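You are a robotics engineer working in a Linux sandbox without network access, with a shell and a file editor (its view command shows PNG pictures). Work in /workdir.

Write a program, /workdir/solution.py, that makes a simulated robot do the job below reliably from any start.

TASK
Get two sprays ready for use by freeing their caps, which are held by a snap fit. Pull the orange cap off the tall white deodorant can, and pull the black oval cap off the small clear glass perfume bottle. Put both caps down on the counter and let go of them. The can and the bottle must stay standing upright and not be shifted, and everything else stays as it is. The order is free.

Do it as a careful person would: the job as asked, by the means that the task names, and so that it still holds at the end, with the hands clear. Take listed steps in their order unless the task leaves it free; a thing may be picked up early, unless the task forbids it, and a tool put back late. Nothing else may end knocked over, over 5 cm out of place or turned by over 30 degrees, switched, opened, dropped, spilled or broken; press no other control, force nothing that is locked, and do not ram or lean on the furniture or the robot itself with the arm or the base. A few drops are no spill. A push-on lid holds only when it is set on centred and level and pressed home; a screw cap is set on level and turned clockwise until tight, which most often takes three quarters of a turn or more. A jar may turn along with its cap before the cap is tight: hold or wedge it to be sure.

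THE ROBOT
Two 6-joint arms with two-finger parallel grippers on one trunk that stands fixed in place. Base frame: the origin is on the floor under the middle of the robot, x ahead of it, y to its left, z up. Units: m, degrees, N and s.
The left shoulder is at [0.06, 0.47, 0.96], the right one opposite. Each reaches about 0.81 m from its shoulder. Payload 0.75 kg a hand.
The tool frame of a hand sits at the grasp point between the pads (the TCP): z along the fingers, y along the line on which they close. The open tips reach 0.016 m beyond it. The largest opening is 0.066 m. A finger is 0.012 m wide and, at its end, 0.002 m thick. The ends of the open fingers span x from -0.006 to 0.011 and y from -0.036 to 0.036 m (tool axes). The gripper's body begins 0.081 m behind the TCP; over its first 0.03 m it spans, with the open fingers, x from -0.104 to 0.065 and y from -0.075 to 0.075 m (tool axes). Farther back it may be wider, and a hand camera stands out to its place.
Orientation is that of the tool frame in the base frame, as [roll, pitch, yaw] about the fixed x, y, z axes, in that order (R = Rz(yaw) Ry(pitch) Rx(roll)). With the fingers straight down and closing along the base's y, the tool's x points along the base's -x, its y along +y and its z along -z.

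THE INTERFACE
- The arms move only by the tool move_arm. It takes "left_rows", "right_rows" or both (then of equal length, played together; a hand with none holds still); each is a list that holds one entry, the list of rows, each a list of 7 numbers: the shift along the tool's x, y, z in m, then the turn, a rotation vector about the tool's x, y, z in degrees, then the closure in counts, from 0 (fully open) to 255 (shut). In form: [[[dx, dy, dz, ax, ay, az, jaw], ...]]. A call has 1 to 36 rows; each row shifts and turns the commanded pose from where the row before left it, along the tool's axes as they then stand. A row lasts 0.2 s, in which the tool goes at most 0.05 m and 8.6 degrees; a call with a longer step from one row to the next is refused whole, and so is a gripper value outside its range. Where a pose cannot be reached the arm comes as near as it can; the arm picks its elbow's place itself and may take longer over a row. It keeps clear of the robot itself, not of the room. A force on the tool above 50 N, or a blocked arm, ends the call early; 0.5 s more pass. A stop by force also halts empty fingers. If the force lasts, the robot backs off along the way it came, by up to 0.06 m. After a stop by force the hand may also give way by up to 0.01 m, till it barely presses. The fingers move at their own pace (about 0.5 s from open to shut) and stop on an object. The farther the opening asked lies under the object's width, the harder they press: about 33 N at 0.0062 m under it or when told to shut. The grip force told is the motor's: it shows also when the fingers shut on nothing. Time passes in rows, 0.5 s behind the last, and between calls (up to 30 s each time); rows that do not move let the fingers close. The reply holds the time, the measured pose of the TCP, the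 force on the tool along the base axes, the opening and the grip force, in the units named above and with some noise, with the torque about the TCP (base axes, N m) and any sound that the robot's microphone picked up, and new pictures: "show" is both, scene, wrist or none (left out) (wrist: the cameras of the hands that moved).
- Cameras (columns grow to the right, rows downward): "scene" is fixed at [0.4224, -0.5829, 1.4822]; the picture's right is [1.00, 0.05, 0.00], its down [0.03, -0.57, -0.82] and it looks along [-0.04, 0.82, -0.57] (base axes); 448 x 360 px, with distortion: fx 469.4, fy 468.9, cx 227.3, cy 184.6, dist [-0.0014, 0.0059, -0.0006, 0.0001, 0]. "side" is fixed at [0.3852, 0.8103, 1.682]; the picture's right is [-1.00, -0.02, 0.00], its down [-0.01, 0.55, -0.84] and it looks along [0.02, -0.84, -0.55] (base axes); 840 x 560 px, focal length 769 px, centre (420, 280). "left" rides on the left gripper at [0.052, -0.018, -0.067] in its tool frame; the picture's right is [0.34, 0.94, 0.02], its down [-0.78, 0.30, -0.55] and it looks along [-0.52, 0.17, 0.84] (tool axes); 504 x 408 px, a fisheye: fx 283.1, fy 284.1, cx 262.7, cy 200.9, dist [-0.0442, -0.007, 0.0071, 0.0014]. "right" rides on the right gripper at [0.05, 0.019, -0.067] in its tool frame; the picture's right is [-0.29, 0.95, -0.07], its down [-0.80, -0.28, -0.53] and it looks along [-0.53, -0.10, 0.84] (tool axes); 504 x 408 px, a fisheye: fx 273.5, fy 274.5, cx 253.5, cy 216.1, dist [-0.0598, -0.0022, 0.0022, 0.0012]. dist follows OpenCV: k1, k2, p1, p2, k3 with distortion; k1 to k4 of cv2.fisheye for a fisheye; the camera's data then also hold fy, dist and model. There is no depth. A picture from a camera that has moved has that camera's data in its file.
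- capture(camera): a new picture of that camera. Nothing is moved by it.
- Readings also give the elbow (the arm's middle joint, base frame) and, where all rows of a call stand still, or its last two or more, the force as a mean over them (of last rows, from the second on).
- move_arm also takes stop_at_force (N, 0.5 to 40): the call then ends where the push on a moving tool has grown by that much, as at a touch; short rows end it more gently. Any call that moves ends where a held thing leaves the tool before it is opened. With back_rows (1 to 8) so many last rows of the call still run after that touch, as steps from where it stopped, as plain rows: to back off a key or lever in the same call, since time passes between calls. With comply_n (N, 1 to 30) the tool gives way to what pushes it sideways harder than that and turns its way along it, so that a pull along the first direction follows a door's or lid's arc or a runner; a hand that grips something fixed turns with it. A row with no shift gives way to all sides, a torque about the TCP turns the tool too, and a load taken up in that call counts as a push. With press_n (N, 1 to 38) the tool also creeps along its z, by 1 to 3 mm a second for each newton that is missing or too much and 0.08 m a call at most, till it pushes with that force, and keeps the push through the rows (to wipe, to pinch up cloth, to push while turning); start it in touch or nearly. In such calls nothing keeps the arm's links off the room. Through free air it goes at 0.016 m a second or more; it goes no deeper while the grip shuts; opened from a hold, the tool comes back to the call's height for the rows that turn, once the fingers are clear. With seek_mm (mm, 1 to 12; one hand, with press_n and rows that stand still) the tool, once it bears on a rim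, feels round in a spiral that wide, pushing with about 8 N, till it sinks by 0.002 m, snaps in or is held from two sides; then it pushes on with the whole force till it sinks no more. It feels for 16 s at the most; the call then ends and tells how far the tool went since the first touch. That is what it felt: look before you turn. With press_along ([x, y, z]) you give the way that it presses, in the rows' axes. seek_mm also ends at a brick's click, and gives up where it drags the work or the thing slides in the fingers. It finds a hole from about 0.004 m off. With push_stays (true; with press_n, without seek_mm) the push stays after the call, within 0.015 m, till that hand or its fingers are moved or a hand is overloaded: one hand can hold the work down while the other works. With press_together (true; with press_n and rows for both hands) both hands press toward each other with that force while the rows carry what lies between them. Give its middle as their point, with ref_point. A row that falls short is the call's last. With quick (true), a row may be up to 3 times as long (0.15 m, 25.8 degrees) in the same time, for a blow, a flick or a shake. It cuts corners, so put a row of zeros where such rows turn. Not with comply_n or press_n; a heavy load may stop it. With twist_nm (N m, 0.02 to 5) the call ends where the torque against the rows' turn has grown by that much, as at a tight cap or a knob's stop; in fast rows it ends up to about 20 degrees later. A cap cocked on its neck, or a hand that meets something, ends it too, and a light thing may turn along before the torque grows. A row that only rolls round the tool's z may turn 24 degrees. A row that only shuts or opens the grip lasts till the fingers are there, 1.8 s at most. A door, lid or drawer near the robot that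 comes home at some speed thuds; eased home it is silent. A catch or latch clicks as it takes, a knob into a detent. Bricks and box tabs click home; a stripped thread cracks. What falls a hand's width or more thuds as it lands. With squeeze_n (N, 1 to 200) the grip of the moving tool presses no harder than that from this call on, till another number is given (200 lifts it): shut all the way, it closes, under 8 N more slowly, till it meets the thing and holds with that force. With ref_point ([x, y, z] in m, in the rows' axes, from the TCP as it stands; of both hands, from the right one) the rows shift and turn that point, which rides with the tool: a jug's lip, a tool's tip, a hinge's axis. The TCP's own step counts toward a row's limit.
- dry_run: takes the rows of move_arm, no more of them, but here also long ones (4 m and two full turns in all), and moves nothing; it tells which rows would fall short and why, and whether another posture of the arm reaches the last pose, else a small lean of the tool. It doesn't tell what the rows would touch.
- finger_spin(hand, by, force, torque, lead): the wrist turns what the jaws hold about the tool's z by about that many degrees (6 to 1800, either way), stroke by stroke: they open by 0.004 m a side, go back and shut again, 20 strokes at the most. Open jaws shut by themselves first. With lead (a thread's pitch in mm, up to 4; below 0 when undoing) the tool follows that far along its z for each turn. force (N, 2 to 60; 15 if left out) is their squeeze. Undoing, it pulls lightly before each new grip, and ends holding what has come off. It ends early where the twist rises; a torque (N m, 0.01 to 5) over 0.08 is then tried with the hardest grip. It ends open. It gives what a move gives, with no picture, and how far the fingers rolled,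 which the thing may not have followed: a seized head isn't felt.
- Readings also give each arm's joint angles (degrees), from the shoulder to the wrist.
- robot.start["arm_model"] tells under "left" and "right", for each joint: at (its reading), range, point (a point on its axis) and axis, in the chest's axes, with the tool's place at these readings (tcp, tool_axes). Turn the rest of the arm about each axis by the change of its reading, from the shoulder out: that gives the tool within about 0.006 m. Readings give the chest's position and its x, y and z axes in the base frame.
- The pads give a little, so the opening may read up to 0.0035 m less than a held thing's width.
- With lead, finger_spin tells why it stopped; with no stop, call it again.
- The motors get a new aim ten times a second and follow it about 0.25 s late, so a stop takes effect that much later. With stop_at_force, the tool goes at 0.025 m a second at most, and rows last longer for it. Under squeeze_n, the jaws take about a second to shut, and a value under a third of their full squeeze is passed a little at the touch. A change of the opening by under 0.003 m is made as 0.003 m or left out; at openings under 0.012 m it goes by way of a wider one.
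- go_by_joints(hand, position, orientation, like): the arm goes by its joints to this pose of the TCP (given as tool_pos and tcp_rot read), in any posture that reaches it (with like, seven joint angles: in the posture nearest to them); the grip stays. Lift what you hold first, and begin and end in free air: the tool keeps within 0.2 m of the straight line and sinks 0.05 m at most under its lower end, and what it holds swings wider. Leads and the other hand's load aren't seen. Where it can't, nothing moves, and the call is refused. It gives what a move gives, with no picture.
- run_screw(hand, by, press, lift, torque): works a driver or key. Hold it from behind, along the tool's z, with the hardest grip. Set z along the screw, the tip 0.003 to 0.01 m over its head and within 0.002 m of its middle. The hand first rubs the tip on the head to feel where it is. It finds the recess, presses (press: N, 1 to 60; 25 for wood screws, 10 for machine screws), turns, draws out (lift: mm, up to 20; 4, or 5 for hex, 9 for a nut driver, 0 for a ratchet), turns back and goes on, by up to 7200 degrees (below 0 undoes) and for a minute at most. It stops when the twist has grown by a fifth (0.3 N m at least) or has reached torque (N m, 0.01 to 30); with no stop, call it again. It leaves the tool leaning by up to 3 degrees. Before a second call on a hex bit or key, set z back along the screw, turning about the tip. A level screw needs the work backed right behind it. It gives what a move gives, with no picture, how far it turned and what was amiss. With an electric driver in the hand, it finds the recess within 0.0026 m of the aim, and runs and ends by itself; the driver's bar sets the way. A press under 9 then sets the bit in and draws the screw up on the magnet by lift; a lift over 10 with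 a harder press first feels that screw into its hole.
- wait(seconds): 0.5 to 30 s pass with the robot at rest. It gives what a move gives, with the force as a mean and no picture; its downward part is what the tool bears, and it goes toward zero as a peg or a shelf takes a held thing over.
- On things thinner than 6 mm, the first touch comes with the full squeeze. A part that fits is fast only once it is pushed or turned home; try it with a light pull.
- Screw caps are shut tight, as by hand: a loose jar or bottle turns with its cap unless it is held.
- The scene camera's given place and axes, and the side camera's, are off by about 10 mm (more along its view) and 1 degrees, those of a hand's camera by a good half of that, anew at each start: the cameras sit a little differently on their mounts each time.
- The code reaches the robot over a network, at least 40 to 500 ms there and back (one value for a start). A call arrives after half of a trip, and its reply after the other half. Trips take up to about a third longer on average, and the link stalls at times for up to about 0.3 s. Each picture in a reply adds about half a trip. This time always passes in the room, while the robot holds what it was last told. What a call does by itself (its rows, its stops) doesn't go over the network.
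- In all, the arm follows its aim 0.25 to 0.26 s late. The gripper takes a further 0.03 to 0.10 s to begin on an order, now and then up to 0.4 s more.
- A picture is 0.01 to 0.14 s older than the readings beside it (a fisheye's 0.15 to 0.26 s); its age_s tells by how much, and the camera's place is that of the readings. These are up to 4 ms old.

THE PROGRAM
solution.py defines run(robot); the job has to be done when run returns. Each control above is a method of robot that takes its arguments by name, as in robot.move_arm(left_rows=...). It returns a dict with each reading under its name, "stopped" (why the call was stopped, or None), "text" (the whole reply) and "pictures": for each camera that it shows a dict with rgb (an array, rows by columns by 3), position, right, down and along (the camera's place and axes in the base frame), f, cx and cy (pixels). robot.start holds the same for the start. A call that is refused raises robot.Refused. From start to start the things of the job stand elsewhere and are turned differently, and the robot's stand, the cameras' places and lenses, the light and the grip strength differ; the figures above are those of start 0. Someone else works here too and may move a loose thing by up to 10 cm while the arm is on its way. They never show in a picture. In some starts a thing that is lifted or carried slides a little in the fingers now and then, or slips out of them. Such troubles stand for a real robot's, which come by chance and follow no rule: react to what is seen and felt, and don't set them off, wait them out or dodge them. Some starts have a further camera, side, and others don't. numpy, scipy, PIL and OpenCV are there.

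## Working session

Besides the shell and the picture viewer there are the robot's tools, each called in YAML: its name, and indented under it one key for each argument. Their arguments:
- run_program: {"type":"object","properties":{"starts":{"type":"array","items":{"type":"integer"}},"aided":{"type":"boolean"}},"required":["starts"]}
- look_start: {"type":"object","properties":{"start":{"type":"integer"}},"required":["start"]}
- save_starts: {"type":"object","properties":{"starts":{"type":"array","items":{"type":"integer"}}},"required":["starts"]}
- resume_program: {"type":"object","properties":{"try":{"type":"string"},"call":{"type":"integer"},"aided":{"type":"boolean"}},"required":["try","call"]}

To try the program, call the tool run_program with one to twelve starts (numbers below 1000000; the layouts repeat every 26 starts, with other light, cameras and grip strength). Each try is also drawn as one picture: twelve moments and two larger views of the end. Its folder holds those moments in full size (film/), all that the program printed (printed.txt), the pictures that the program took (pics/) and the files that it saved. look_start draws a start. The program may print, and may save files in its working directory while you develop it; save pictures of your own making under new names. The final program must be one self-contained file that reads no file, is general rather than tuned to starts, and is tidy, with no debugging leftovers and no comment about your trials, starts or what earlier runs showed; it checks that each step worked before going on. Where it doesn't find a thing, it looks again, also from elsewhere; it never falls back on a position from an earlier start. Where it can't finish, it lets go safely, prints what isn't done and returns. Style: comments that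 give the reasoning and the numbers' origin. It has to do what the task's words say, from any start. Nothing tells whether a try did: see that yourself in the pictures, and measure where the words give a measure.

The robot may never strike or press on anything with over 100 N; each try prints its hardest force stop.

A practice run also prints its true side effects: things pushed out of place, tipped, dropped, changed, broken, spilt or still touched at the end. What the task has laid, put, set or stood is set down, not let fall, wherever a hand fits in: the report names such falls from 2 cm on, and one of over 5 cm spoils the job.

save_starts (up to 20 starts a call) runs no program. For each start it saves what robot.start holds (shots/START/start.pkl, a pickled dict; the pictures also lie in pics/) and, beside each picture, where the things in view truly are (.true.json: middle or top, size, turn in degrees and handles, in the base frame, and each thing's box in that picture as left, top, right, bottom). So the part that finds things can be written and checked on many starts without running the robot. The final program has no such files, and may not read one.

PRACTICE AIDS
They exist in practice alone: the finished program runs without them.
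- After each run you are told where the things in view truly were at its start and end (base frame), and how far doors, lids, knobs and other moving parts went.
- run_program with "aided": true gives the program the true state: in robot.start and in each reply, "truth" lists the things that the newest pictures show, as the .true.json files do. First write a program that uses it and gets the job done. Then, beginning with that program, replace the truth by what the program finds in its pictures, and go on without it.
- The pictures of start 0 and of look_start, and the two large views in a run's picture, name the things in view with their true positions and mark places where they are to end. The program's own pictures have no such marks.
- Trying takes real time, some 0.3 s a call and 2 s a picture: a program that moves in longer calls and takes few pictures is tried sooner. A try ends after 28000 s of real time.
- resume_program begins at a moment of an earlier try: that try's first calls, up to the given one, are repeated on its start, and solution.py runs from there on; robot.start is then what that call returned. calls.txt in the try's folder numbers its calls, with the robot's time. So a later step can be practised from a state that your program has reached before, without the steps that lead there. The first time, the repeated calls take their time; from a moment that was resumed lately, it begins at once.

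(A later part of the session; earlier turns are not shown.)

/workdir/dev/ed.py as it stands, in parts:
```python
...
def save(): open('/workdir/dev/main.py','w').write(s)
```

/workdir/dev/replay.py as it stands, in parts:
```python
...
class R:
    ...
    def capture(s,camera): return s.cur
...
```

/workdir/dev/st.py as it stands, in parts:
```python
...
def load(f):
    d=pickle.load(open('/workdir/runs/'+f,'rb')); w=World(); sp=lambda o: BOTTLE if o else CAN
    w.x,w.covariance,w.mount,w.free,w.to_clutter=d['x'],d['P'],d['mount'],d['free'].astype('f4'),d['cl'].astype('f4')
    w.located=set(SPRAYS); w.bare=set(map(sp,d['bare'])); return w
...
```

```bash
cd /workdir; grep -h "PULLED deod" runs/059*/dbg.txt; echo; grep -h "PULLED deod" runs/05[12]*/dbg.txt; echo; grep -v "    cap\|opening" runs/059_start3041/dbg.txt | cut -c1-260
```

```text
PULLED deod left r 0.59 pitch 56 ff 9 pop grip 20.7 open 0.0353 0.0353 holder drift [-0.2  0.2  0.1]
PULLED deod left r 0.57 pitch 60 ff 24 pop grip 32.7 open 0.0372 0.0364 holder drift [1.6 0.  0.2]
PULLED deod right r 0.66 pitch 40 ff 12 pop grip 31.5 open 0.0369 0.0369 holder drift [ 1.1 -0.1 -0.3]
PULLED deod right r 0.63 pitch 44 ff 12 pop grip 26.2 open 0.0367 0.0361 holder drift [ 0.1  0.  -0.1]
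PULLED deod right r 0.58 pitch 60 ff 21 pop grip 32.3 open 0.0352 0.0352 holder drift [5.  2.5 0.1]
PULLED deod left r 0.63 pitch 44 ff 12 pop grip 30.8 open 0.0374 0.037 holder drift [ 0.4 -0.5  0.4]
PULLED deod left r 0.51 pitch 64 ff 9 pop grip 23.9 open 0.0374 0.0374 holder drift [ 0.5  0.3 -0.1]
PULLED deod left r 0.53 pitch 72 ff 51  grip 29.8 open 0.0374 0.0367 holder drift [ 2.2 -2.6  0.1]
PULLED deod left r 0.53 pitch 72 ff 51  grip 28.9 open 0.0367 0.036 holder drift [ 2.3 -2.3  0.3]
PULLED deod left r 0.53 pitch 72 ff 42  grip 29.5 open 0.0354 0.0347 holder drift [ 1.6 -2.6  0.4]
PULLED deod left r 0.53 pitch 72 ff 24 pop grip 32.6 open 0.0364 0.035 holder drift [-4.   1.4  0.4]
PULLED deod left r 0.48 pitch 60 ff 30 pop grip 21.2 open 0.0372 0.0363 holder drift [ 1.1 -1.3 -0.3]
PULLED deod right r 0.60 pitch 56 ff 18 pop grip 31.8 open 0.037 0.037 holder drift [0.6 0.5 0.7]
PULLED deod right r 0.58 pitch 60 ff 12 pop grip 30.0 open 0.0366 0.0366 holder drift [ 0.7  0.  -0.2]
PULLED deod left r 0.43 pitch 72 ff 12 pop grip 32.1 open 0.037 0.037 holder drift [-1.5  2.5  0.3]

PULLED deod right r 0.67 pitch 40 ff 15 pop grip 32.4 open 0.037 0.037 holder drift [-0.2  0.   0. ]
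PULLED deod right r 0.63 pitch 44 ff 15 pop grip 24.9 open 0.0372 0.0372 holder drift [1.1 1.3 0.4]
PULLED deod right r 0.58 pitch 60 ff 24 pop grip 31.6 open 0.0357 0.0356 holder drift [-0.2  1.1 -0.1]
PULLED deod right r 0.80 pitch -4 ff 18 pop grip 30.1 open 0.0339 0.0335 holder drift [ 0.3  0.5 -0.6]
PULLED deod right r 0.66 pitch 40 ff 9 pop grip 29.5 open 0.038 0.038 holder drift [ 0.  -0.1  0. ]
PULLED deod left r 0.53 pitch 72 ff 27 pop grip 25.4 open 0.0371 0.0371 holder drift [-0.2 -1.2 -0.2]
PULLED deod right r 0.65 pitch 44 ff 9 pop grip 30.9 open 0.0361 0.0361 holder drift [0.  0.2 0. ]
PULLED deod left r 0.52 pitch 64 ff 9 pop grip 31.0 open 0.0379 0.0379 holder drift [ 0.  -0.1  0. ]
PULLED deod left r 0.59 pitch 56 ff 18 pop grip 30.5 open 0.0371 0.0371 holder drift [ 0.1 -0.2  0.4]
PULLED deod left r 0.44 pitch 72 ff 18 pop grip 32.0 open 0.0374 0.0374 holder drift [0.1 0.4 0. ]
PULLED deod right r 0.63 pitch 48 ff 15 pop grip 25.6 open 0.0357 0.0357 holder drift [0.3 0.2 0. ]
PULLED deod right r 0.69 pitch 40 ff 15 pop grip 0.1 open 0.036 0.036 holder drift [ 0.1  0.6 -0.2]
PULLED deod right r 0.56 pitch 56 ff 9 pop grip 28.2 open 0.0359 0.0359 holder drift [ 0.1  0.1 -0.1]
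PULLED deod left r 0.59 pitch 44 ff 18  grip 20.2 open 0.0375 0.0352 holder drift [ 1.9 -1.3 -0.3]
PULLED deod left r 0.59 pitch 44 ff 24  grip 16.3 open 0.0375 0.0338 holder drift [ 1.9 -1.8 -0.3]
PULLED deod left r 0.59 pitch 44 ff 18 pop grip 20.5 open 0.0361 0.034 holder drift [-0.5 -0.3 -0.4]
PULLED deod right r 0.60 pitch 48 ff 15 pop grip 23.5 open 0.0367 0.0367 holder drift [ 0.2  0.1 -0.1]
PULLED deod left r 0.50 pitch 72 ff 27 pop grip 30.0 open 0.0365 0.0359 holder drift [ 1.3 -0.8  0.3]
PULLED deod left r 0.56 pitch 60 ff 39 pop grip 22.0 open 0.0372 0.035 holder drift [ 1.6 -1.7 -0.3]
PULLED deod right r 0.63 pitch 48 ff 9 pop grip 31.6 open 0.0363 0.0363 holder drift [0.  0.1 0. ]
PULLED deod right r 0.67 pitch 40 ff 27 pop grip 29.0 open 0.0366 0.0338 holder drift [ 0.5  0.1 -0.3]
PULLED deod right r 0.56 pitch 64 ff 27 pop grip 22.1 open 0.0362 0.0359 holder drift [2.4 2.1 0. ]
PULLED deod left r 0.55 pitch 64 ff 9 pop grip 27.1 open 0.0361 0.0361 holder drift [-0.2  0.2  0. ]
PULLED deod left r 0.57 pitch 60 ff 9 pop grip 29.4 open 0.0368 0.0368 holder drift [0.  0.1 0. ]
PULLED deod left r 0.57 pitch 44 ff 12 pop grip 20.9 open 0.0378 0.0376 holder drift [ 0.4 -0.1 -0.3]

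#12 survey [('perfume bottle', array([491.5, -71.8, 862.5]), 110), ('deodorant can', array([458.8,  69.5, 862.5]), 0)] mount [0.98, 0.97] off [-1.3 -0.3 -0.5  1.3 -3.1 -0.3 -0.6 -0.2  0.   0.4  1.  -1.3] [-1.6  0.3 -1.5  1.8 -0.2  1.4] 3.1s
plan perfume bottle hold right head 0 pitch 34 h 0.027 short 0.004 so 0 w 23.0 | pull left head -168 pitch 56 h 0.085 short 0.004 so 3 w 18.3 gaps 42 16 14 7s
#16 sight FAILED deodorant can ['left', 'right']
#31 slid right [-0.8  0.8  0.8]
#31 settle right 0.57 [-0.8  0.8  0.8] [ 0.1  0.1 -0.2] q [  26.9   46.3   67.1   60.3   69.2 -104. ] [-16.3, -9.5, 3.3]
#33 took right head 0 pitch 34 h 0.027 short 0.004 so 0 w 23.0 0.0216 30.6 []
#36 sight FAILED deodorant can ['left']
#38 slid left [ 0.3  0.  -5.7]
#43 settle left 3.23 [ 0.2  0.1 -4.8] [0.5 0.5 0.1] q [-49.4  59.6  19.8  -5.2  71.9   7. ] [-3.9, 2.7, -6.3]
  setback in take the left hand does not get to its place at the perfume bottle
  setback in take the left hand does not get to its place at the perfume bottle
#48 settle right 0.23 [-0.2  0.9  0. ] [-0.1  0.   0. ] q [  27.1   46.6   66.4   60.2   69.2 -103.6] [-9.4, -3.6, -2.7]
#60 survey [('perfume bottle', array([490.2, -72.1, 865.9]), 109), ('deodorant can', array([457.1,  67.4, 865.9]), 0)] mount [0.98, 0.97] off [-1.  -0.3 -0.6  0.9 -3.5  0.5 -0.4 -0.2 -0.2  0.3  1.2 -1. ] [-1.5  0.2 -1.6  1.7 -0.3  1.3] 2.4s
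plan deodorant can hold right head -2 pitch 18 h 0.07 short 0.006 so 0 w 46.0 | pull left head -44 pitch 60 h 0.192 short 0.009 so 0 w 37.0 gaps 44 57 22 4s
#76 slid right [ 1.7  0.8 -1. ]
#76 settle right 0.83 [ 1.7  0.8 -1. ] [ 0.  -0.1 -0.3] q [ 70.3  59.9  42.5 -75.3  68.4  97.7] [-11.8, -27.9, 3.4]
#78 took right head -2 pitch 18 h 0.07 short 0.006 so 0 w 46.0 0.0444 32.4 []
#81 slid left [-3.9  1.7 15.7]
#84 settle left 0.73 [0.9 0.1 0.4] [-0.2 -0.2  0. ] q [-44.4  22.3  63.8   0.   68.   -2. ] [-6.1, 4.6, -0.5]
#87 took left head -44 pitch 60 h 0.192 short 0.009 so 0 w 37.0 0.0372 32.2 []
   !! 93 heard: pop
PULLED deod left r 0.57 pitch 60 ff 24 pop grip 32.7 open 0.0372 0.0364 holder drift [1.6 0.  0.2]
    pull 88 l [-1.1 -1.   0.6] F[-4.  4. -4.] 0.0372 r [0.1 0.  0.2] F[-4. -9.  9.] 0.0444
    pull 89 l [-3.  -1.5  1.5] F[ -8.  10. -16.] 0.0372 r [0.1 0.1 0.5] F[-3. -6.  8.] 0.0444
    pull 90 l [-4.2 -2.6  3. ] F[ -4.   5. -16.] 0.0376 r [ 0.9 -0.4  1.5] F[-3. -6.  9.] 0.0444
    pull 91 l [-5.  -2.3  4.5] F[-11.  12. -24.] 0.0376 r [0.8 0.4 2.8] F[ 2.  2. 10.] 0.0444
    pull 92 l [-5.1 -2.4  4.4] F[-10.   9. -26.] 0.0376 r [0.8 0.4 2.8] F[ 4. 14. 12.] 0.0444
    pull 93 l [-0.5 -2.6 33.5] F[ 0. -2. -6.] 0.0364 r [ 1.1  0.  -0.2] F[ -3. -11.  12.] 0.0444
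    pull 94 l [-0.5 -2.7 33.6] F[  9. -11.   8.] 0.0364 r [1.6 0.  0.2] F[2. 8. 9.] 0.0444
#105 put [485.  240.  891.3] [1088.2  901.9  894.2  891.5  888.3  886.1  885.6  885.5  885.6  885. ] []
#108 settle right 0.38 [ 0.6  1.5 -0.2] [0.6 1.1 0.3] q [ 70.   60.2  42.3 -74.1  67.2  97.6] [6.5, 15.2, -1.7]
loose deodorant can 2 True [487.5 236.3 865.1]
loose deodorant can 6 True [490.7 239.2 865.1]
#120 survey [('perfume bottle', array([492. , -73.7, 865.1]), 109), ('deodorant can', array([459.2,  65.8, 865.1]), 0)] mount [0.98, 0.97] off [-1.  -0.3 -0.3  0.9 -3.7  0.3 -0.7 -0.3 -0.1  0.2  1.3 -1.2] [-2.3 -0.4 -0.7  2.2  0.4  1.2] 2.3s
plan perfume bottle hold right head 0 pitch 34 h 0.027 short 0.004 so 0 w 23.0 | pull left head -166 pitch 56 h 0.079 short 0.004 so 3 w 18.5 gaps 42 16 10 8s
#136 slid right [-2.2  2.2  0.4]
#137 settle right 0.58 [ 0.2  1.4 -0.3] [ 0.1 -0.  -0.2] q [  27.    46.7   66.5   60.4   68.9 -103.7] [-8.0, -4.2, 4.2]
#139 took right head 0 pitch 34 h 0.027 short 0.004 so 0 w 23.0 0.0216 31.1 []
#142 slid left [ 1.5  0.8 -1.4]
#147 settle left 4.46 [ 1.1 -0.4  6.7] [-0.6 -0.6 -0.2] q [-49.1  58.8  21.1  -5.6  70.    7.7] [-4.7, 6.5, -7.4]
  setback in take the left hand does not get to its place at the perfume bottle
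  setback in take the left hand does not get to its place at the perfume bottle
#152 settle right 0.18 [ 0.8 -0.5 -0. ] [ 0.1 -0.  -0.1] q [  26.9   47.    65.9   60.2   69.1 -103.5] [1.7, -0.4, -1.8]
#164 survey [('perfume bottle', array([494.1, -73.5, 865.4]), 110), ('deodorant can', array([459.5,  66.1, 865.4]), 0)] mount [0.98, 0.97] off [-0.9 -0.3 -0.4  0.9 -3.8  0.6 -0.7 -0.2 -0.1  0.2  1.2 -1.2] [-2.1 -0.7 -1.7  2.   0.5  0.9] 2.5s
plan perfume bottle hold right head 0 pitch 34 h 0.027 short 0.004 so 0 w 23.0 | pull left head -167 pitch 52 h 0.085 short 0.004 so 3 w 18.3 gaps 42 10 14 9s
#180 slid right [ 1.5  0.1 -0.8]
#182 settle right 0.46 [ 0.3 -0.2 -1.4] [-0.   0.2 -0.1] q [  26.7   48.    64.2   59.6   70.6 -103.2] [24.3, 12.6, -6.8]
#184 took right head 0 pitch 34 h 0.027 short 0.004 so 0 w 23.0 0.0216 31.4 []
#187 slid left [1.2 0.1 9.8]
#190 settle left 0.87 [-0.5 -0.8  1.1] [ 0.  -0.1  0.1] q [-49.2  53.3  33.   -5.2  60.4   6.4] [3.0, -4.5, 3.8]
#193 took left head -164 pitch 52 h 0.085 short 0.004 so 3 w 18.7 0.0176 33.0 []
   !! 199 heard: pop
PULLED perf left r 0.69 pitch 52 ff 24 pop grip 32.9 open 0.0176 0.0176 holder drift [ 0.  -1.8 -0.3]
    pull 194 l [-0.3 -0.9 -0.2] F[ 13. -15.  -4.] 0.0176 r [ 0.  -0.4 -0.1] F[3. 4. 7.] 0.0216
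    pull 195 l [-0.1 -1.3 -0.3] F[ 22. -24.  -2.] 0.0176 r [ 0.3 -0.8 -0.1] F[4. 3. 8.] 0.0216
    pull 196 l [ 0.2 -1.5 -0.4] F[ 15. -16.  -8.] 0.0176 r [ 0.3 -0.9 -0.1] F[3. 3. 8.] 0.0216
    pull 197 l [ 0.1 -2.  -0.5] F[ 30. -35.  -4.] 0.0176 r [ 0.3 -1.4 -0.2] F[ 9.  4. 11.] 0.0216
    pull 198 l [ 0.  -2.5 -0.5] F[ 20. -23. -12.] 0.0176 r [ 0.3 -1.6 -0.2] F[19. 10. 12.] 0.0216
    pull 199 l [ 1.8 -5.4 40.8] F[ 10. -13.  -1.] 0.0176 r [ 0.1 -1.8 -0.4] F[-8. -4. 14.] 0.0216
    pull 200 l [ 2.5 -5.8 41.6] F[ 7. -7.  0.] 0.0176 r [ 0.  -1.8 -0.3] F[-2.  1.  7.] 0.0216
#213 put [ 410.  -105.   898.7] [901.9 898.3 895.3 891.4 887.2 887.  886.9 889.3 889.  888.8] []
#216 settle right 0.85 [-0.5 -3.7 -0. ] [ 0.1 -0.6  0.6] q [  26.4   47.7   64.8   59.7   70.9 -104.5] [8.9, 5.6, 0.0]
loose perfume bottle 2 True [ 408.8 -108.5  865.2]
#222 survey [('perfume bottle', array([494.9, -73.2, 865.2]), 108), ('deodorant can', array([459.3,  66.1, 865.2]), 0)] mount [0.98, 0.97] off [-1.  -0.2 -0.4  1.  -3.9  0.5 -0.6 -0.1 -0.1  0.3  1.3 -1.2] [-2.8  0.  -2.4  2.7 -0.4  1. ] 0.2s
max force read (46, 197) cpu 52
```

```bash
cd /workdir; grep -v "    cap" runs/059_start3050/dbg.txt | cut -c1-260 | head -50; echo; grep -v "    cap\|opening" runs/059_start3047/dbg.txt | cut -c1-220 | sed -n 15,140p
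```

```text
#12 survey [('perfume bottle', array([ 460.1, -189.7,  868.6]), 86), ('deodorant can', array([391.4,   1.9, 868.6]), 0)] mount [0.91, 0.98] off [-0.6 -0.2 -0.1  2.8 -0.8 -0.5 -1.  -0.1  0.   3.4  0.8 -2. ] [-1.4  0.4 -1.2  1.4 -0.4  1. ] 3.3s
plan perfume bottle hold right head 0 pitch 34 h 0.027 short 0.004 so 0 w 23.0 | pull left head -130 pitch 24 h 0.085 short 0.0 so 3 w 25.5 gaps 42 30 10 5s
#16 sight FAILED deodorant can ['left', 'right']
#19 sight FAILED deodorant can ['left', 'right']
#33 opening right 0.037 0.0371
#34 slid right [-0.2 -0.2 -0.5]
#34 settle right 0.16 [-0.2 -0.2 -0.5] [-0.2  0.2 -0.2] q [  18.5   22.5  110.2   72.3   49.7 -117.8] [-14.6, -7.1, 4.5]
#36 took right head 0 pitch 34 h 0.027 short 0.004 so 0 w 23.0 0.0216 31.0 []
#37 opening left 0.0399 0.0399
#39 sight FAILED deodorant can ['left']
#40 opening left 0.0399 0.0399
#41 slid left [-1.  -0.6 -1.7]
#45 settle left 0.61 [-0.2 -0.1  0.9] [-0.3  0.1 -0.4] q [-61.9  63.3  27.1  30.2  29.4 -36. ] [-1.8, 4.7, -6.2]
#48 took left head -128 pitch 24 h 0.085 short 0.0 so 3 w 25.9 0.0233 31.3 []
   !! 54 heard: pop
PULLED perf left r 0.77 pitch 24 ff 24 pop grip 30.7 open 0.0233 0.0231 holder drift [-0.4 -1.  -0.3]
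    pull 49 l [ 0.  -0.1  0. ] F[  8. -18.  -3.] 0.0233 r [ 0.  -0.1  0.1] F[-8. -3.  8.] 0.0216
    pull 50 l [ 0.2 -0.2  0.1] F[ 13. -32.  -6.] 0.0231 r [ 0.1 -0.2 -0.3] F[-8. -2.  8.] 0.0216
    pull 51 l [ 0.  -0.1  0.1] F[ -4.  12. -12.] 0.0231 r [ 0.  -0.2 -0.2] F[-7. -2.  8.] 0.0216
    pull 52 l [-0.3  0.   1.3] F[ -0.   2. -13.] 0.0231 r [-0.5  0.4  1.1] F[-2. -1. 10.] 0.0216
    pull 53 l [ 0.2 -0.8  0.7] F[ 11. -28. -16.] 0.0231 r [-0.1 -0.9  0.4] F[-3. -0. 11.] 0.0216
    pull 54 l [ 0.2 -2.5 43.3] F[ 0. -1. -7.] 0.0231 r [-0.3 -1.  -0.3] F[-0. -0. 14.] 0.0216
    pull 55 l [ 0.1 -1.7 33.6] F[  7. -20.  -0.] 0.0231 r [-0.4 -1.  -0.3] F[-2. -1.  7.] 0.0216
   !! 58 stopped in row 5 (left hand): the held thing left the tool; the commanded pose is now the measured one
  setback in put_down the left arm was stopped in row 5 (left hand): the held thing left the tool; the commanded pose is now the measured one
  setback in put_down the cap of the perfume bottle has slipped out of the fingers
#62 settle right 0.35 [-0.4 -1.4 -0. ] [-0.4 -0.1  0.3] q [  18.4   22.4  110.2   71.6   49.8 -117.7] [0.7, -0.1, -7.4]
#63 opening right 0.037 0.0366
loose perfume bottle 2 True [470.1 -63.7 870. ]
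loose perfume bottle 6 True [469.9 -65.3 869.7]
#75 survey [('perfume bottle', array([ 456.9, -189.5,  869.8]), 83), ('deodorant can', array([390.4,  -0.6, 869.8]), 0)] mount [0.91, 0.98] off [-0.8  0.  -0.1  2.8 -1.  -0.8 -1.4 -0.  -0.   4.   1.  -2.1] [-2.1  0.2 -1.4  2.4 -0.5  1.1] 1.2s
plan deodorant can hold left head 20 pitch 18 h 0.07 short 0.006 so 0 w 46.0 | pull right head 61 pitch 60 h 0.192 short 0.009 so 0 w 37.0 gaps 44 57 22 6s
#90 opening left 0.06 0.0602
#91 slid left [ 0.1  0.5 -0.9]
#91 settle left 0.36 [ 0.1  0.5 -0.9] [-0.1  0.1 -0.2] q [ -73.7   50.7   58.6   69.    87.6 -108.2] [-0.5, -4.8, 4.6]
#93 took left head 19 pitch 18 h 0.07 short 0.006 so 0 w 46.0 0.0444 31.9 []
#94 opening right 0.051 0.0507
#95 opening right 0.051 0.0507
#96 slid right [-0.5 -0.6 -0.8]
#96 settle right 0.52 [-0.5 -0.6 -0.8] [ 0.2 -0.1 -0.3] q [55.4 22.2 62.7 -0.2 63.9 -5.2] [3.6, 3.8, 9.0]
#99 took right head 61 pitch 60 h 0.192 short 0.009 so 0 w 37.0 0.0369 31.2 []
   !! 101 heard: pop
PULLED deod right r 0.58 pitch 60 ff 12 pop grip 30.0 open 0.0366 0.0366 holder drift [ 0.7  0.  -0.2]
    pull 100 l [ 0.7  0.3 -0.1] F[-2.  5. 10.] 0.0444 r [-0.9  2.5  2.9] F[13. 19. 10.] 0.0366
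    pull 101 l [ 0.6  0.  -0.2] F[-1.  3.  8.] 0.0444 r [-0.1  2.   7.5] F[ 7. 12.  4.] 0.0366
    pull 102 l [ 0.7  0.  -0.2] F[ 1. -4.  9.] 0.0444 r [0.  2.4 7.7] F[2. 3. 1.] 0.0366
#114 opening right 0.0414 0.0411
#115 opening right 0.0614 0.061
#116 put [ 380.  -255.   894.3] [904.8 901.8 899.4 895.9 893.7 893.6 892.  892.1 892.5 892.5] []
#119 settle left 0.21 [ 1.  -0.3 -0. ] [ 0.   0.1 -0.2] q [ -73.6   50.8   58.8   69.2   87.4 -108.2] [1.5, -12.2, 0.4]

    pull 47 l [ 0.1 -0.4  0.3] F[-3.  2. -8.] 0.0167 r [ 0.3 -0.3  0.4] F[1. 1. 9.] 0.0214
    pull 48 l [ 0.1 -0.5  1.2] F[ -3.   5. -10.] 0.0167 r [ 0.4 -0.7  1.8] F[ 0. -0.  9.] 0.0214
    pull 49 l [ 1.3 -1.2 29.6] F[  8. -10.  -9.] 0.0143 r [ 0.  -0.9  0.2] F[ 3. -1.  9.] 0.0214
    pull 50 l [ 1.7 -1.6 33.6] F[ 3. -4. -0.] 0.0143 r [-1.  -1.2  0.1] F[-1.  1.  6.] 0.0214
#61 put [440.  -90.  895.3] [990.7 910.5 902.5 899.  895.4 893.9 893.7 894.1 894.2 894.4] []
#64 settle right 0.48 [-1.  -1.7  0. ] [-0.6 -0.2  0.4] q [  15.2   22.   111.8   86.9   47.8 -120.2] [-6.5, -0.3, -1.4]
loose perfume bottle 2 True [431.9 -88.9 863.3]
loose perfume bottle 6 True [431.8 -88.6 863.2]
#76 survey [('perfume bottle', array([ 465.2, -191.6,  863. ]), 78), ('deodorant can', array([458.2, 140.1, 863. ]), 0)] mount [1.0, 1.0] off [-0.1  0.1 -0.1 -0.5 -0.7 -1.7  1.   0.1 -0.1 -5.3  0.8 -2.6] [ 0.7 -2.1  0.7 
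plan deodorant can hold right head 18 pitch 18 h 0.07 short 0.006 so 0 w 46.0 | pull left head -41 pitch 72 h 0.192 short 0.009 so 0 w 37.0 gaps 44 50 30 4s
#92 slid right [ 0.5  0.9 -0.7]
#92 settle right 0.63 [ 0.5  0.9 -0.7] [0.1 0.  0.4] q [ 67.9  62.8  35.5 -68.3  50.2  89. ] [-11.1, -25.0, 3.4]
#94 took right head 17 pitch 18 h 0.07 short 0.006 so 0 w 46.0 0.0442 31.7 []
#97 slid left [ 0.1 -0.2 -1.9]
#100 settle left 0.57 [-0.2 -0.5  0.9] [-0.  -0.2 -0. ] q [-39.3  18.7  65.7   0.1  78.2   3.4] [1.0, -1.0, 3.6]
#103 took left head -41 pitch 72 h 0.192 short 0.009 so 0 w 37.0 0.0374 30.6 []
PULLED deod left r 0.53 pitch 72 ff 51  grip 29.8 open 0.0374 0.0367 holder drift [ 2.2 -2.6  0.1]
    pull 104 l [-0.3 -1.9  2.2] F[10. -9.  4.] 0.0374 r [ 0.4 -0.2  0.1] F[ 5. 17.  7.] 0.0442
    pull 105 l [-0.3 -3.3  2.9] F[ 12. -13.   5.] 0.0374 r [ 0.8 -0.5  0.2] F[ 5. 16.  8.] 0.0442
    pull 106 l [-1.7 -5.2  3.7] F[ 16. -17.   6.] 0.0381 r [ 1.2 -0.8  0.3] F[ 6. 17.  7.] 0.0442
    pull 107 l [-1.8 -5.4  3.8] F[ 14. -16.   3.] 0.0381 r [ 1.2 -0.9  0.3] F[-2. -3.  8.] 0.0442
    pull 108 l [-1.9 -5.6  3.8] F[ 6. -8. -8.] 0.0381 r [ 1.1 -0.8  0.4] F[ -9. -22.  10.] 0.0442
    pull 109 l [-1.9 -5.6  3.8] F[  1.  -3. -15.] 0.0381 r [ 1.2 -0.8  0.3] F[ -4. -14.  11.] 0.0442
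    pull 110 l [-1.9 -6.3  4. ] F[  5.  -6. -14.] 0.0381 r [ 1.6 -0.9  0.4] F[ 8. 21. 13.] 0.0442
    pull 111 l [-2.2 -6.7  4. ] F[  4.  -6. -17.] 0.0377 r [ 1.4 -1.1  0.3] F[ 1. -0. 14.] 0.0442
    pull 112 l [-1.1 -8.2  4.6] F[ 24. -27.  -2.] 0.0377 r [ 1.7 -1.6  0.2] F[ 9. 20. 16.] 0.0442
    pull 113 l [-1.2 -8.3  4.6] F[ 16. -18. -12.] 0.0377 r [ 1.7 -1.7  0.1] F[ 7. 16. 19.] 0.0442
    pull 114 l [-1.2 -8.3  4.6] F[ 12. -15. -19.] 0.0377 r [ 1.6 -1.7  0.1] F[ -3. -12.  19.] 0.0442
    pull 115 l [-0.6 -8.4  5.4] F[ 13. -15. -18.] 0.0377 r [ 1.7 -1.7  0. ] F[ -4. -10.  19.] 0.0442
    pull 116 l [ 0.  -8.8  7.6] F[ 21. -25. -12.] 0.0374 r [ 2. -2.  0.] F[ -3. -12.  19.] 0.0442
    pull 117 l [ 0.2 -8.9  8.1] F[ 19. -24. -15.] 0.0371 r [ 2.2 -2.   0. ] F[10. 22. 19.] 0.0442
    pull 118 l [ 0.3 -9.5  9.6] F[ 17. -20. -17.] 0.0371 r [ 2.4 -2.1 -0.2] F[10. 21. 20.] 0.0442
    pull 119 l [-0.4 -9.3 10.3] F[-2.  2. -2.] 0.0367 r [ 2.2 -2.6  0.1] F[ 7. 19.  9.] 0.0442
#125 settle right 0.66 [ 2.  -2.2  0. ] [ 1.2  1.  -0.3] q [ 67.6  62.8  35.5 -67.6  49.9  89.7] [0.8, 3.6, 0.1]
#137 survey [('perfume bottle', array([ 465.6, -191.4,  862.8]), 78), ('deodorant can', array([460.2, 141.4, 862.8]), 0)] mount [1.0, 1.0] off [-0.1  0.1 -0.1 -0.5 -0.7 -1.7  1.   0.3 -0.1 -5.3  0.8 -2.7] [ 0.6 -2.3  0.6
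plan deodorant can hold right head 18 pitch 18 h 0.07 short 0.006 so 0 w 46.0 | pull left head -41 pitch 72 h 0.192 short 0.009 so 0 w 37.0 gaps 44 50 30 4s
#153 slid right [0.6 2.5 0.8]
#154 settle right 0.44 [-0.1  0.4 -1.3] [-0.3  0.1 -0. ] q [ 67.7  62.9  35.3 -68.   49.7  88.3] [4.7, 10.6, -7.1]
#156 took right head 18 pitch 18 h 0.07 short 0.006 so 0 w 46.0 0.0445 32.4 []
#159 slid left [-1.6  0.1 -0.6]
#163 settle left 0.89 [0.6 0.7 1.2] [-0.2 -0.2 -0.2] q [-38.8  18.8  65.4  -0.1  78.3   3.8] [15.6, -11.7, 5.7]
#166 took left head -41 pitch 72 h 0.192 short 0.009 so 0 w 37.0 0.0367 31.1 []
PULLED deod left r 0.53 pitch 72 ff 51  grip 28.9 open 0.0367 0.036 holder drift [ 2.3 -2.3  0.3]
    pull 167 l [-1.5 -2.1  1.2] F[ 8. -8.  4.] 0.0367 r [ 0.1 -0.2  0.1] F[ 7. 21.  8.] 0.0445
    pull 168 l [-1.1 -3.6  2.3] F[ 15. -16.   5.] 0.0371 r [ 0.5 -0.4  0.4] F[ 6. 19.  8.] 0.0445
    pull 169 l [-2.8 -5.5  3.3] F[ 16. -16.   6.] 0.0374 r [ 0.5 -0.9  0.5] F[ 7. 21.  8.] 0.0445
    pull 170 l [-3.  -5.6  3.4] F[ 18. -19.   2.] 0.0374 r [ 0.3 -0.9  0.5] F[ -6. -20.   9.] 0.0445
    pull 171 l [-3.9 -5.6  4. ] F[ -5.   3. -21.] 0.0371 r [ 0.2 -0.8  0.6] F[ -5. -12.  12.] 0.0445
    pull 172 l [-3.7 -6.   4.2] F[  6. -11. -11.] 0.0371 r [ 0.4 -1.1  0.2] F[ -5. -16.  12.] 0.0445
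    pull 173 l [-3.7 -6.   4.2] F[  8. -12. -13.] 0.0371 r [ 0.7 -0.8  0.2] F[ 6. 18. 17.] 0.0445
    pull 174 l [-2.9 -6.5  4.5] F[ 20. -22.  -3.] 0.0371 r [ 1.2 -1.2  0.1] F[ -6. -15.  16.] 0.0445
    pull 175 l [-2.6 -6.7  4.6] F[ 10. -12. -15.] 0.0371 r [ 1.4 -1.1  0. ] F[ 8. 19. 19.] 0.0445
    pull 176 l [-2.  -7.4  5.3] F[ 10. -14. -15.] 0.0371 r [ 1.3 -1.4 -0.1] F[ -6. -19.  17.] 0.0445
    pull 177 l [-1.9 -7.8  5.5] F[ 17. -19. -14.] 0.0371 r [ 1.3 -1.6 -0.1] F[ -5. -17.  18.] 0.0445
    pull 178 l [-1.8 -8.3  5.7] F[ 17. -20. -16.] 0.0367 r [ 1.4 -1.9 -0.1] F[ -5. -18.  18.] 0.0445
    pull 179 l [-1.8 -8.3  5.8] F[ 15. -19. -16.] 0.0367 r [ 1.4 -1.9 -0.1] F[ -5. -18.  18.] 0.0445
    pull 180 l [-1.8 -8.3  5.8] F[ 16. -20. -16.] 0.0367 r [ 1.4 -1.9 -0.1] F[ -5. -18.  18.] 0.0445
    pull 181 l [-0.7 -9.4  8.6] F[ 25. -27.  -8.] 0.0364 r [ 1.8 -2.3  0.1] F[ 0. -6. 19.] 0.0445
    pull 182 l [ 0.  -9.1  8.9] F[-3.  3. -1.] 0.036 r [ 2.3 -2.3  0.3] F[ -4. -10.   9.] 0.0445
#188 settle right 0.67 [ 1.7 -2.3  0. ] [ 1.1  1.7 -0.4] q [ 67.4  61.6  36.2 -66.7  49.2  88.7] [0.5, 1.6, 0.2]
#200 survey [('perfume bottle', array([ 465.7, -191.3,  862.9]), 78), ('deodorant can', array([461.3, 141.7, 862.9]), 0)] mount [1.0, 1.0] off [-0.1  0.1 -0.1 -0.5 -0.7 -1.7  1.   0.3 -0.1 -5.3  0.8 -2.7] [ 0.6 -2.3  0.4
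plan deodorant can hold right head 18 pitch 18 h 0.07 short 0.006 so 0 w 46.0 | pull left head -41 pitch 72 h 0.192 short 0.009 so 0 w 37.0 gaps 44 50 30 5s
#216 slid right [ 0.5 -1.5 -0.8]
#220 settle right 0.97 [-0.1 -0.8  2.9] [ 0.4 -0.3  0.1] q [ 67.6  62.2  36.2 -68.7  49.1  89.3] [-10.4, -26.1, 2.7]
#222 took right head 18 pitch 18 h 0.07 short 0.006 so 0 w 46.0 0.0445 31.7 []
#225 slid left [ 1.2  2.1 -1. ]
#227 settle left 0.56 [ 0.7  0.1 -0.8] [-0.1 -0.1  0. ] q [-38.7  19.3  63.6  -0.   79.7   3.5] [-2.1, 1.8, -8.1]
#230 took left head -41 pitch 72 h 0.2 short 0.009 so 0 w 37.0 0.0354 30.8 []
PULLED deod left r 0.53 pitch 72 ff 42  grip 29.5 open 0.0354 0.0347 holder drift [ 1.6 -2.6  0.4]
    pull 231 l [-1.2 -4.9  1.5] F[ 14. -13.  10.] 0.0354 r [ 0.  -1.6  0.4] F[10. 22.  6.] 0.0445
    pull 232 l [-1.9 -5.4  2.5] F[ 14. -16.   9.] 0.0354 r [ 0.  -1.7  0.4] F[ 8. 20.  5.] 0.0445
    pull 233 l [-2.5 -6.3  3.2] F[ 14. -15.   4.] 0.036 r [ 0.  -1.8  0.3] F[-0. -2.  6.] 0.0445
    pull 234 l [-3.  -6.8  3.3] F[ 10. -11.  -3.] 0.036 r [ 0.  -1.9  0.3] F[-2. -5. 10.] 0.0445
    pull 235 l [-3.1 -6.6  3.5] F[ -0.  -1. -15.] 0.036 r [-0.1 -1.9  0.3] F[ -7. -19.  10.] 0.0445
    pull 236 l [-2.3 -7.6  3.8] F[  6.  -9. -12.] 0.036 r [ 1.  -2.7  0.5] F[ -6. -18.  12.] 0.0445
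    pull 237 l [-2.4 -7.6  3.8] F[ 10. -12. -10.] 0.036 r [ 1.1 -2.5  0.6] F[ -3. -10.  13.] 0.0445
    pull 238 l [-2.6 -7.4  3.8] F[  2.  -5. -20.] 0.036 r [ 0.9 -2.2  0.4] F[ -4. -16.  15.] 0.0445
    pull 239 l [-2.6 -7.8  4.2] F[  9. -13. -14.] 0.0357 r [ 1.3 -2.2  0.4] F[ 5. 10. 18.] 0.0445
    pull 240 l [-2.2 -7.8  4.4] F[ 15. -19. -12.] 0.0357 r [ 1.1 -2.1  0. ] F[ -2. -10.  17.] 0.0445
    pull 241 l [-1.6 -8.   5.4] F[ 12. -16. -17.] 0.0354 r [ 1.2 -2.2  0. ] F[ -1. -10.  17.] 0.0445
    pull 242 l [-0.9 -8.4  8. ] F[ 16. -19. -14.] 0.035 r [ 1.5 -2.5 -0.1] F[-1. -9. 16.] 0.0445
    pull 243 l [-1.1 -8.7  8.4] F[0. 1. 1.] 0.0347 r [ 1.6 -2.6  0.4] F[ 6. 15.  8.] 0.0445
#249 settle right 0.61 [-0.  -2.6  0. ] [ 0.8  1.3 -0. ] q [ 67.3  60.9  38.5 -68.   48.2  90.6] [-1.7, -3.1, -2.0]
#261 survey [('perfume bottle', array([ 465.9, -191.2,  862.9]), 78), ('deodorant can', array([461.9, 141.4, 862.9]), 0)] mount [1.0, 1.0] off [-0.1  0.  -0.  -0.5 -0.7 -1.7  1.   0.3 -0.2 -5.4  0.7 -2.7] [ 0.7 -2.4  0.5
plan deodorant can hold right head 18 pitch 18 h 0.07 short 0.006 so 0 w 46.0 | pull left head -41 pitch 72 h 0.192 short 0.009 so 0 w 37.0 gaps 44 50 30 5s
#277 slid right [-1.3 -0.   1. ]
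#277 settle right 0.42 [-1.3 -0.   1. ] [ 0.5 -0.1  0.2] q [ 67.7  62.2  36.5 -68.7  49.   89.7] [-12.0, -24.8, 3.3]
#279 took right head 18 pitch 18 h 0.07 short 0.006 so 0 w 46.0 0.0445 32.4 []
#282 slid left [-0.1 -2.5  2.1]
#283 settle left 0.75 [ 0.9 -1.1  1.1] [-0.2  0.  -0.1] q [-38.8  19.5  64.5  -0.2  78.7   3.6] [1.1, -1.3, 4.4]
#286 took left head -41 pitch 72 h 0.192 short 0.009 so 0 w 37.0 0.0371 32.4 []
   !! 292 heard: pop
PULLED deod left r 0.53 pitch 72 ff 24 pop grip 32.6 open 0.0364 0.035 holder drift [-4.   1.4  0.4]
    pull 287 l [-1.   1.5  1.7] F[ -8.   6. -13.] 0.0364 r [-1.9 -0.1  0.3] F[ 9. 21.  7.] 0.0445
    pull 288 l [0.  2.4 3. ] F[-10.   8. -17.] 0.0364 r [-1.9 -0.1  0.3] F[ 7. 22.  6.] 0.0445
    pull 289 l [2.  5.7 4.6] F[ -8.   8. -19.] 0.0364 r [-3.4  1.1  0.9] F[ 6. 19.  9.] 0.0445
    pull 290 l [2.4 6.1 4.6] F[ -3.   6. -18.] 0.036 r [-3.8  1.6  1. ] F[1. 8. 9.] 0.0445
    pull 291 l [2.6 6.2 5.4] F[ -6.   7. -23.] 0.036 r [-3.8  1.7  1.3] F[ 6. 18. 11.] 0.0445
    pull 292 l [-0.9 -0.2 27. ] F[ 9. -5.  0.] 0.035 r [-3.8  1.4  0.3] F[ 2. 10. 12.] 0.0445
    pull 293 l [-1.6 -0.2 26.8] F[ 6. -4.  2.] 0.035 r [-4.   1.4  0.4] F[ 6. 19.  9.] 0.0445
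#305 put [485.  285.  890.6] [909.5 902.5 898.9 894.9 892.7 890.3 890.  890.6 890.6 890.5] []
#308 settle right 0.96 [-4.3  1.   0. ] [ 0.1 -0.4  1.2] q [ 67.8  61.   39.6 -71.4  47.2  92.3] [10.0, 27.4, -2.5]
loose deodorant can 2 True [474.5 283.5 863. ]
#314 survey [('perfume bottle', array([ 466. , -191.1,  863. ]), 78), ('deodorant can', array([461.3, 142. , 863. ]), 0)] mount [1.0, 1.0] off [-0.1  0.  -0.  -0.5 -0.7 -1.7  1.   0.4 -0.2 -5.4  0.8 -2.7] [ 0.9 -2.5  0.4
max force read (37, 181) cpu 47
```

```bash
cd /workdir
for d in runs/0{37,45,46,48,51,52,59}*; do s=${d##*start}; l=$((s%26)); t=$(grep "took.*h 0.0\(79\|85\) .* w [123]" $d/dbg.txt | tail -1 | cut -c1-90); p=$(grep "PULLED perf" $d/dbg.txt | tail -1 | sed 's/.*ff/ff/; s/holder.*//'); echo "$l $s $t | $p $(grep -c 'left the tool' $d/dbg.txt)"; done | awk '{for(i=1;i<=NF;i++) if($i=="w" && $(i+1)>21) print}' | sort -n
python3 - <<'E'
import pickle
L=pickle.load(open('/workdir/runs/059_start3050/log.pkl','rb'))
for k in range(53,61):
    n,kw,r=L[k]; print(k,r['clock'],r['left_opening'],r['left_grip_force'],r['left_tool_pos'],r['left_tcp_rot'],{a:b for a,b in kw.items() if 'rows' not in a},r.get('heard'))
E
```

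```text
0 2080 #44 took left head -128 pitch 24 h 0.085 short 0.004 so 0 w 26.1 0.0251 19.3 [] | ff 9 pop grip 19.4 open 0.0251 0.0251  0
0 2106 #44 took left head -130 pitch 20 h 0.085 short 0.0 so 0 w 25.6 0.0238 23.2 [] | ff 18 pop grip 22.2 open 0.0238 0.0238  0
0 3016 #44 took left head -132 pitch 16 h 0.085 short 0.0 so 0 w 25.2 0.0232 31.2 [] | ff 9 pop grip 32.0 open 0.0232 0.0232  0
0 3042 #47 took left head -129 pitch 20 h 0.085 short 0.0 so 0 w 25.9 0.0237 32.3 [] | ff 9 pop grip 32.1 open 0.0237 0.0237  0
8 2114 #44 took left head -127 pitch 24 h 0.085 short 0.0 so 3 w 26.1 0.024 32.6 [] | ff 9 pop grip 32.5 open 0.024 0.024  0
8 3024 #45 took left head -128 pitch 24 h 0.085 short 0.0 so 3 w 26.0 0.0241 31.5 [] | ff 24 pop grip 31.1 open 0.0241 0.0241  0
8 3050 #48 took left head -128 pitch 24 h 0.085 short 0.0 so 3 w 25.9 0.0233 31.3 [] | ff 24 pop grip 30.7 open 0.0233 0.0231  2
15 2095 #44 took left head -108 pitch 40 h 0.085 short 0.004 so 0 w 29.1 0.0287 23.7 [] | ff 18 pop grip 24.3 open 0.0287 0.0287  0
16 2096 #46 took left head -143 pitch 8 h 0.085 short 0.014 so 0 w 22.9 0.0216 25.6 [] | ff 12 pop grip 27.4 open 0.0214 0.0169  0
16 2096 #47 took left head -146 pitch 12 h 0.085 short 0.014 so 1 w 22.1 0.0198 26.9 [] | ff 9 pop grip 27.2 open 0.0155 0.0155  0
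16 2122 #47 took left head -147 pitch 12 h 0.085 short 0.014 so 1 w 21.9 0.0201 23.0 [] | ff 9 pop grip 22.4 open 0.0163 0.0163  0
16 3032 #45 took left head -147 pitch 12 h 0.085 short 0.014 so 1 w 22.0 0.0199 32.3 [] | ff 15 pop grip 30.4 open 0.0198 0.0167  0
18 2098 #52 took left head -83 pitch 28 h 0.085 short 0.014 so 6 w 29.9 0.026 22.4 [] | ff 9  grip 18.1 open 0.0 0.0  1
20 2100 #50 took left head -123 pitch 4 h 0.085 short 0.01 so 6 w 26.9 0.0258 31.5 [] | ff 9 pop grip 31.0 open 0.0258 0.0258  0
20 3036 #51 took left head -124 pitch 0 h 0.085 short 0.01 so 6 w 26.8 0.0257 21.7 [] | ff 18 pop grip 21.2 open 0.0257 0.0257  2
22 2102 #42 took left head -148 pitch 40 h 0.085 short 0.0 so 3 w 21.7 0.0192 24.1 [] | ff 9 pop grip 23.8 open 0.0189 0.0189  0
25 2105 #44 took left head -119 pitch 28 h 0.085 short 0.0 so 0 w 27.6 0.0259 32.9 [] | ff 18 pop grip 32.8 open 0.0259 0.0259  0
53 92.1 0.0231 30.9 [0.4662, -0.1856, 0.9594] [-175.8, 65.8, 138.5] {} None
54 93.3 0.0231 30.7 [0.4662, -0.1873, 1.002] [-173.3, 69.6, 140.5] {} pop
55 94.5 0.0231 30.7 [0.4661, -0.1865, 0.9923] [-173.5, 68.9, 140.4] {} None
56 95.8 0.0235 7.1 [0.4665, -0.1863, 0.9926] [-174.1, 69.0, 139.9] {'squeeze_n': 8} None
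57 97.1 0.0235 7.5 [0.4668, -0.1859, 0.9838] [-174.1, 68.6, 140.1] {} None
58 100.9 0.0007 0.1 [0.4021, -0.1796, 0.9806] [-176.5, 55.1, 137.7] {} None
59 107.8 0.0007 0.1 [0.327, 0.2755, 1.2149] [-179.3, 29.6, 144.9] {} None
60 108.6 0.0007 0.2 [0.3157, 0.2846, 1.2304] [-179.4, 32.1, 145.0] {'hand': 'left', 'position': [0.3100794637535851, 0.288010291323538, 1.2407369061663402], 'like': [35.8, -18.9, 0.0, 84.1, 0.3, 85.2, 0.6], 'orientation': [-179.1018010275544, 34.00716720825744, 144.96414465376125]} None
```

View /workdir/runs/059_start3041/film.png

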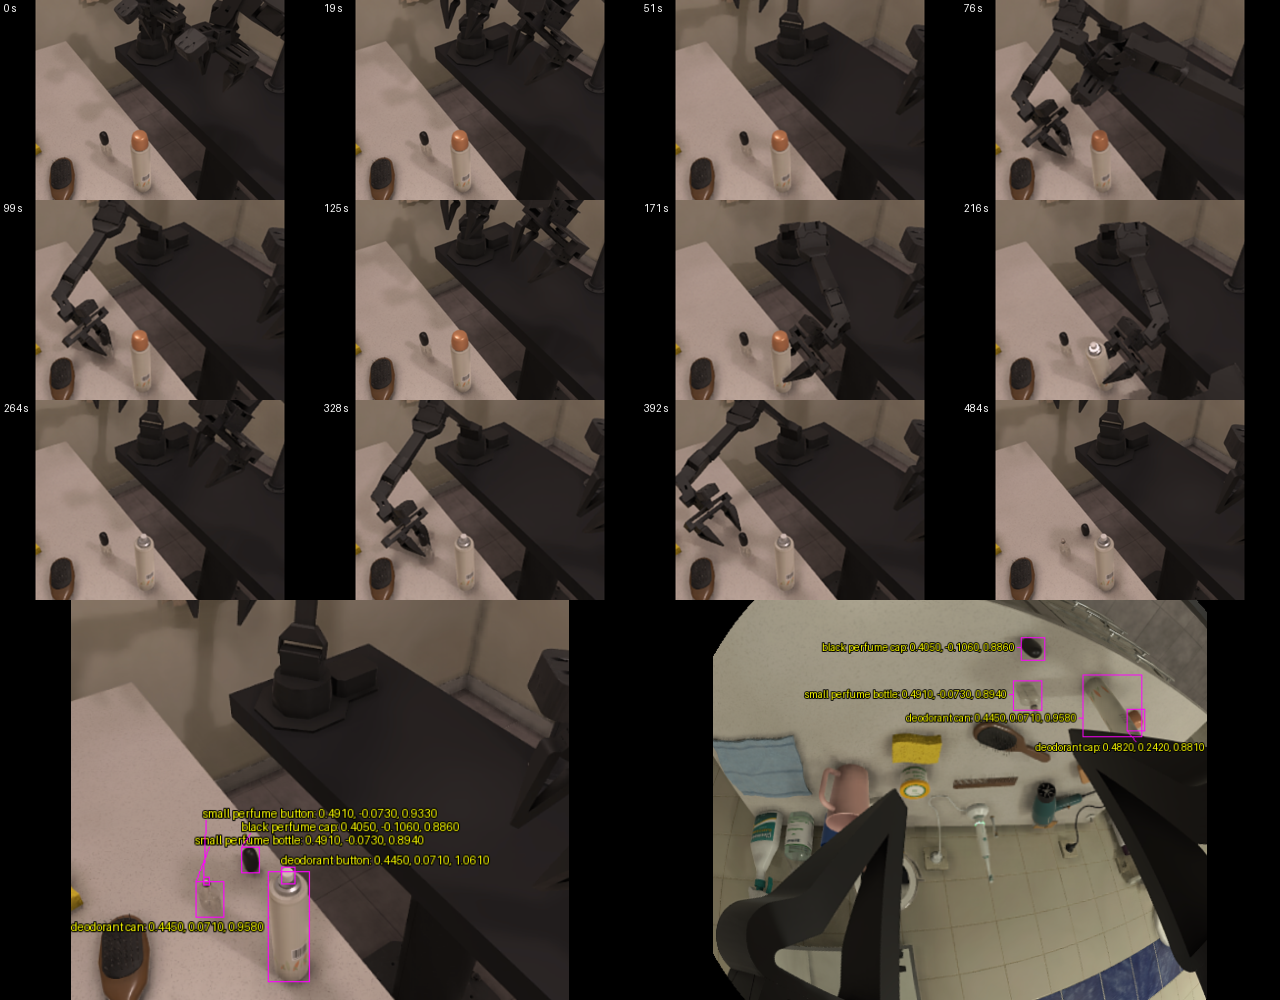

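```bash
cd /workdir/runs/059_start3041; ls film; python3 - <<'E'
from PIL import Image
import glob
F=sorted(glob.glob('film/*'))[:12]
ims=[Image.open(f) for f in F]; print(ims[0].size)
W,H=ims[0].size
s=W/250
box=(int(85*s),int(120*s),int(135*s),int(200*s))
out=Image.new('RGB',(6*200,2*320))
for k,i in enumerate(ims): out.paste(i.crop(box).resize((200,320)),((k%6)*200,(k//6)*320))
out.save('/tmp/c.png')
E
```

```text
00_0s.png
01_19s.png
02_51s.png
03_76s.png
04_99s.png
05_125s.png
06_171s.png
07_216s.png
08_264s.png
09_328s.png
10_392s.png
11_484s.png
(640, 400)
```

View /tmp/c.png

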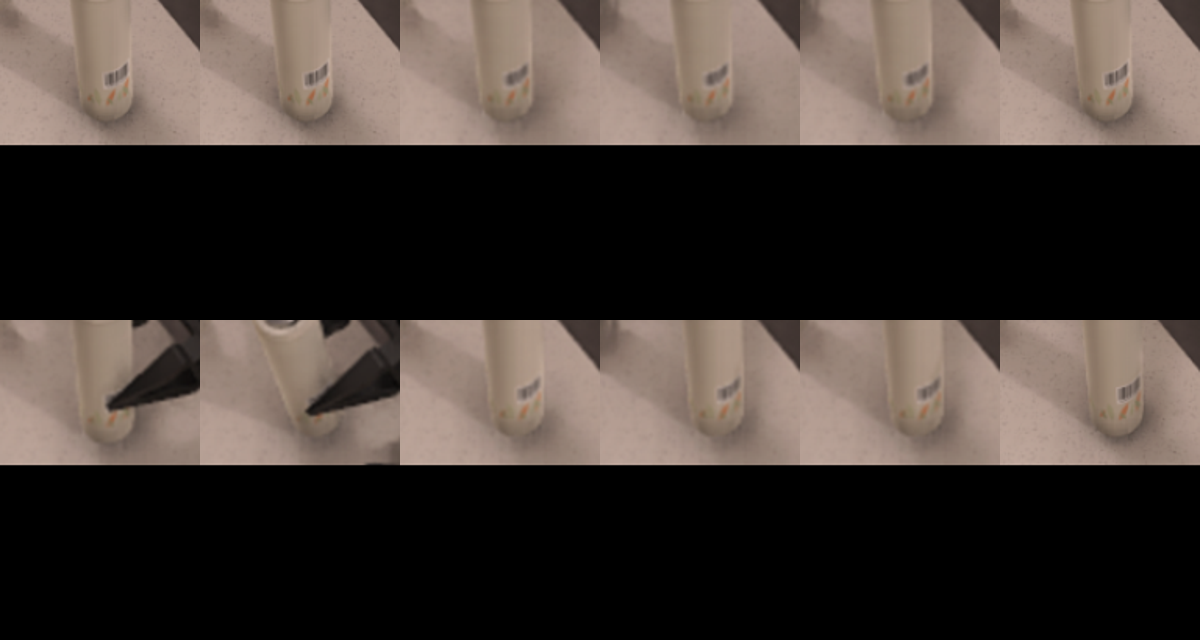

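```bash
cd /workdir; sed -n 86,112p runs/059_start3041/calls.txt | cut -c1-100; cat dev/res.sh; cat > solution.py <<'E'
def run(robot):
    for cam in ("scene","right"):
        r = robot.capture(camera=cam)
        for t in r["truth"]:
            if "deod" in t["name"]: print(cam, {k: v for k, v in t.items() if k not in ("box", "size")})
E
```

```text
86 185.5 s move_arm
87 187.1 s move_arm
88 188.5 s move_arm
89 189.9 s move_arm
90 191.3 s move_arm
91 192.7 s move_arm
92 194.2 s move_arm
93 196.1 s move_arm
94 197.5 s move_arm
95 198.9 s move_arm
96 204.7 s move_arm
97 206.1 s move_arm
98 207.4 s move_arm
99 208.9 s move_arm
100 210.3 s move_arm
101 211.7 s move_arm
102 213.1 s move_arm
103 214.7 s move_arm
104 216.5 s move_arm
105 218.7 s move_arm
106 223.0 s move_arm
107 225.6 s move_arm
108 227.0 s move_arm
109 228.8 s move_arm
110 233.2 s move_arm
111 238.9 s move_arm
112 241.5 s move_arm
# usage: res.sh statefile experiment.py  -> solution.py with _BLOB
cd /workdir/dev; python3 -c "
import base64,zlib,sys
print('_BLOB=%r'%base64.b64encode(zlib.compress(open('$1','rb').read())).decode())" > blob.py; cat main.py wrap.py blob.py $2 > ../solution.py
```

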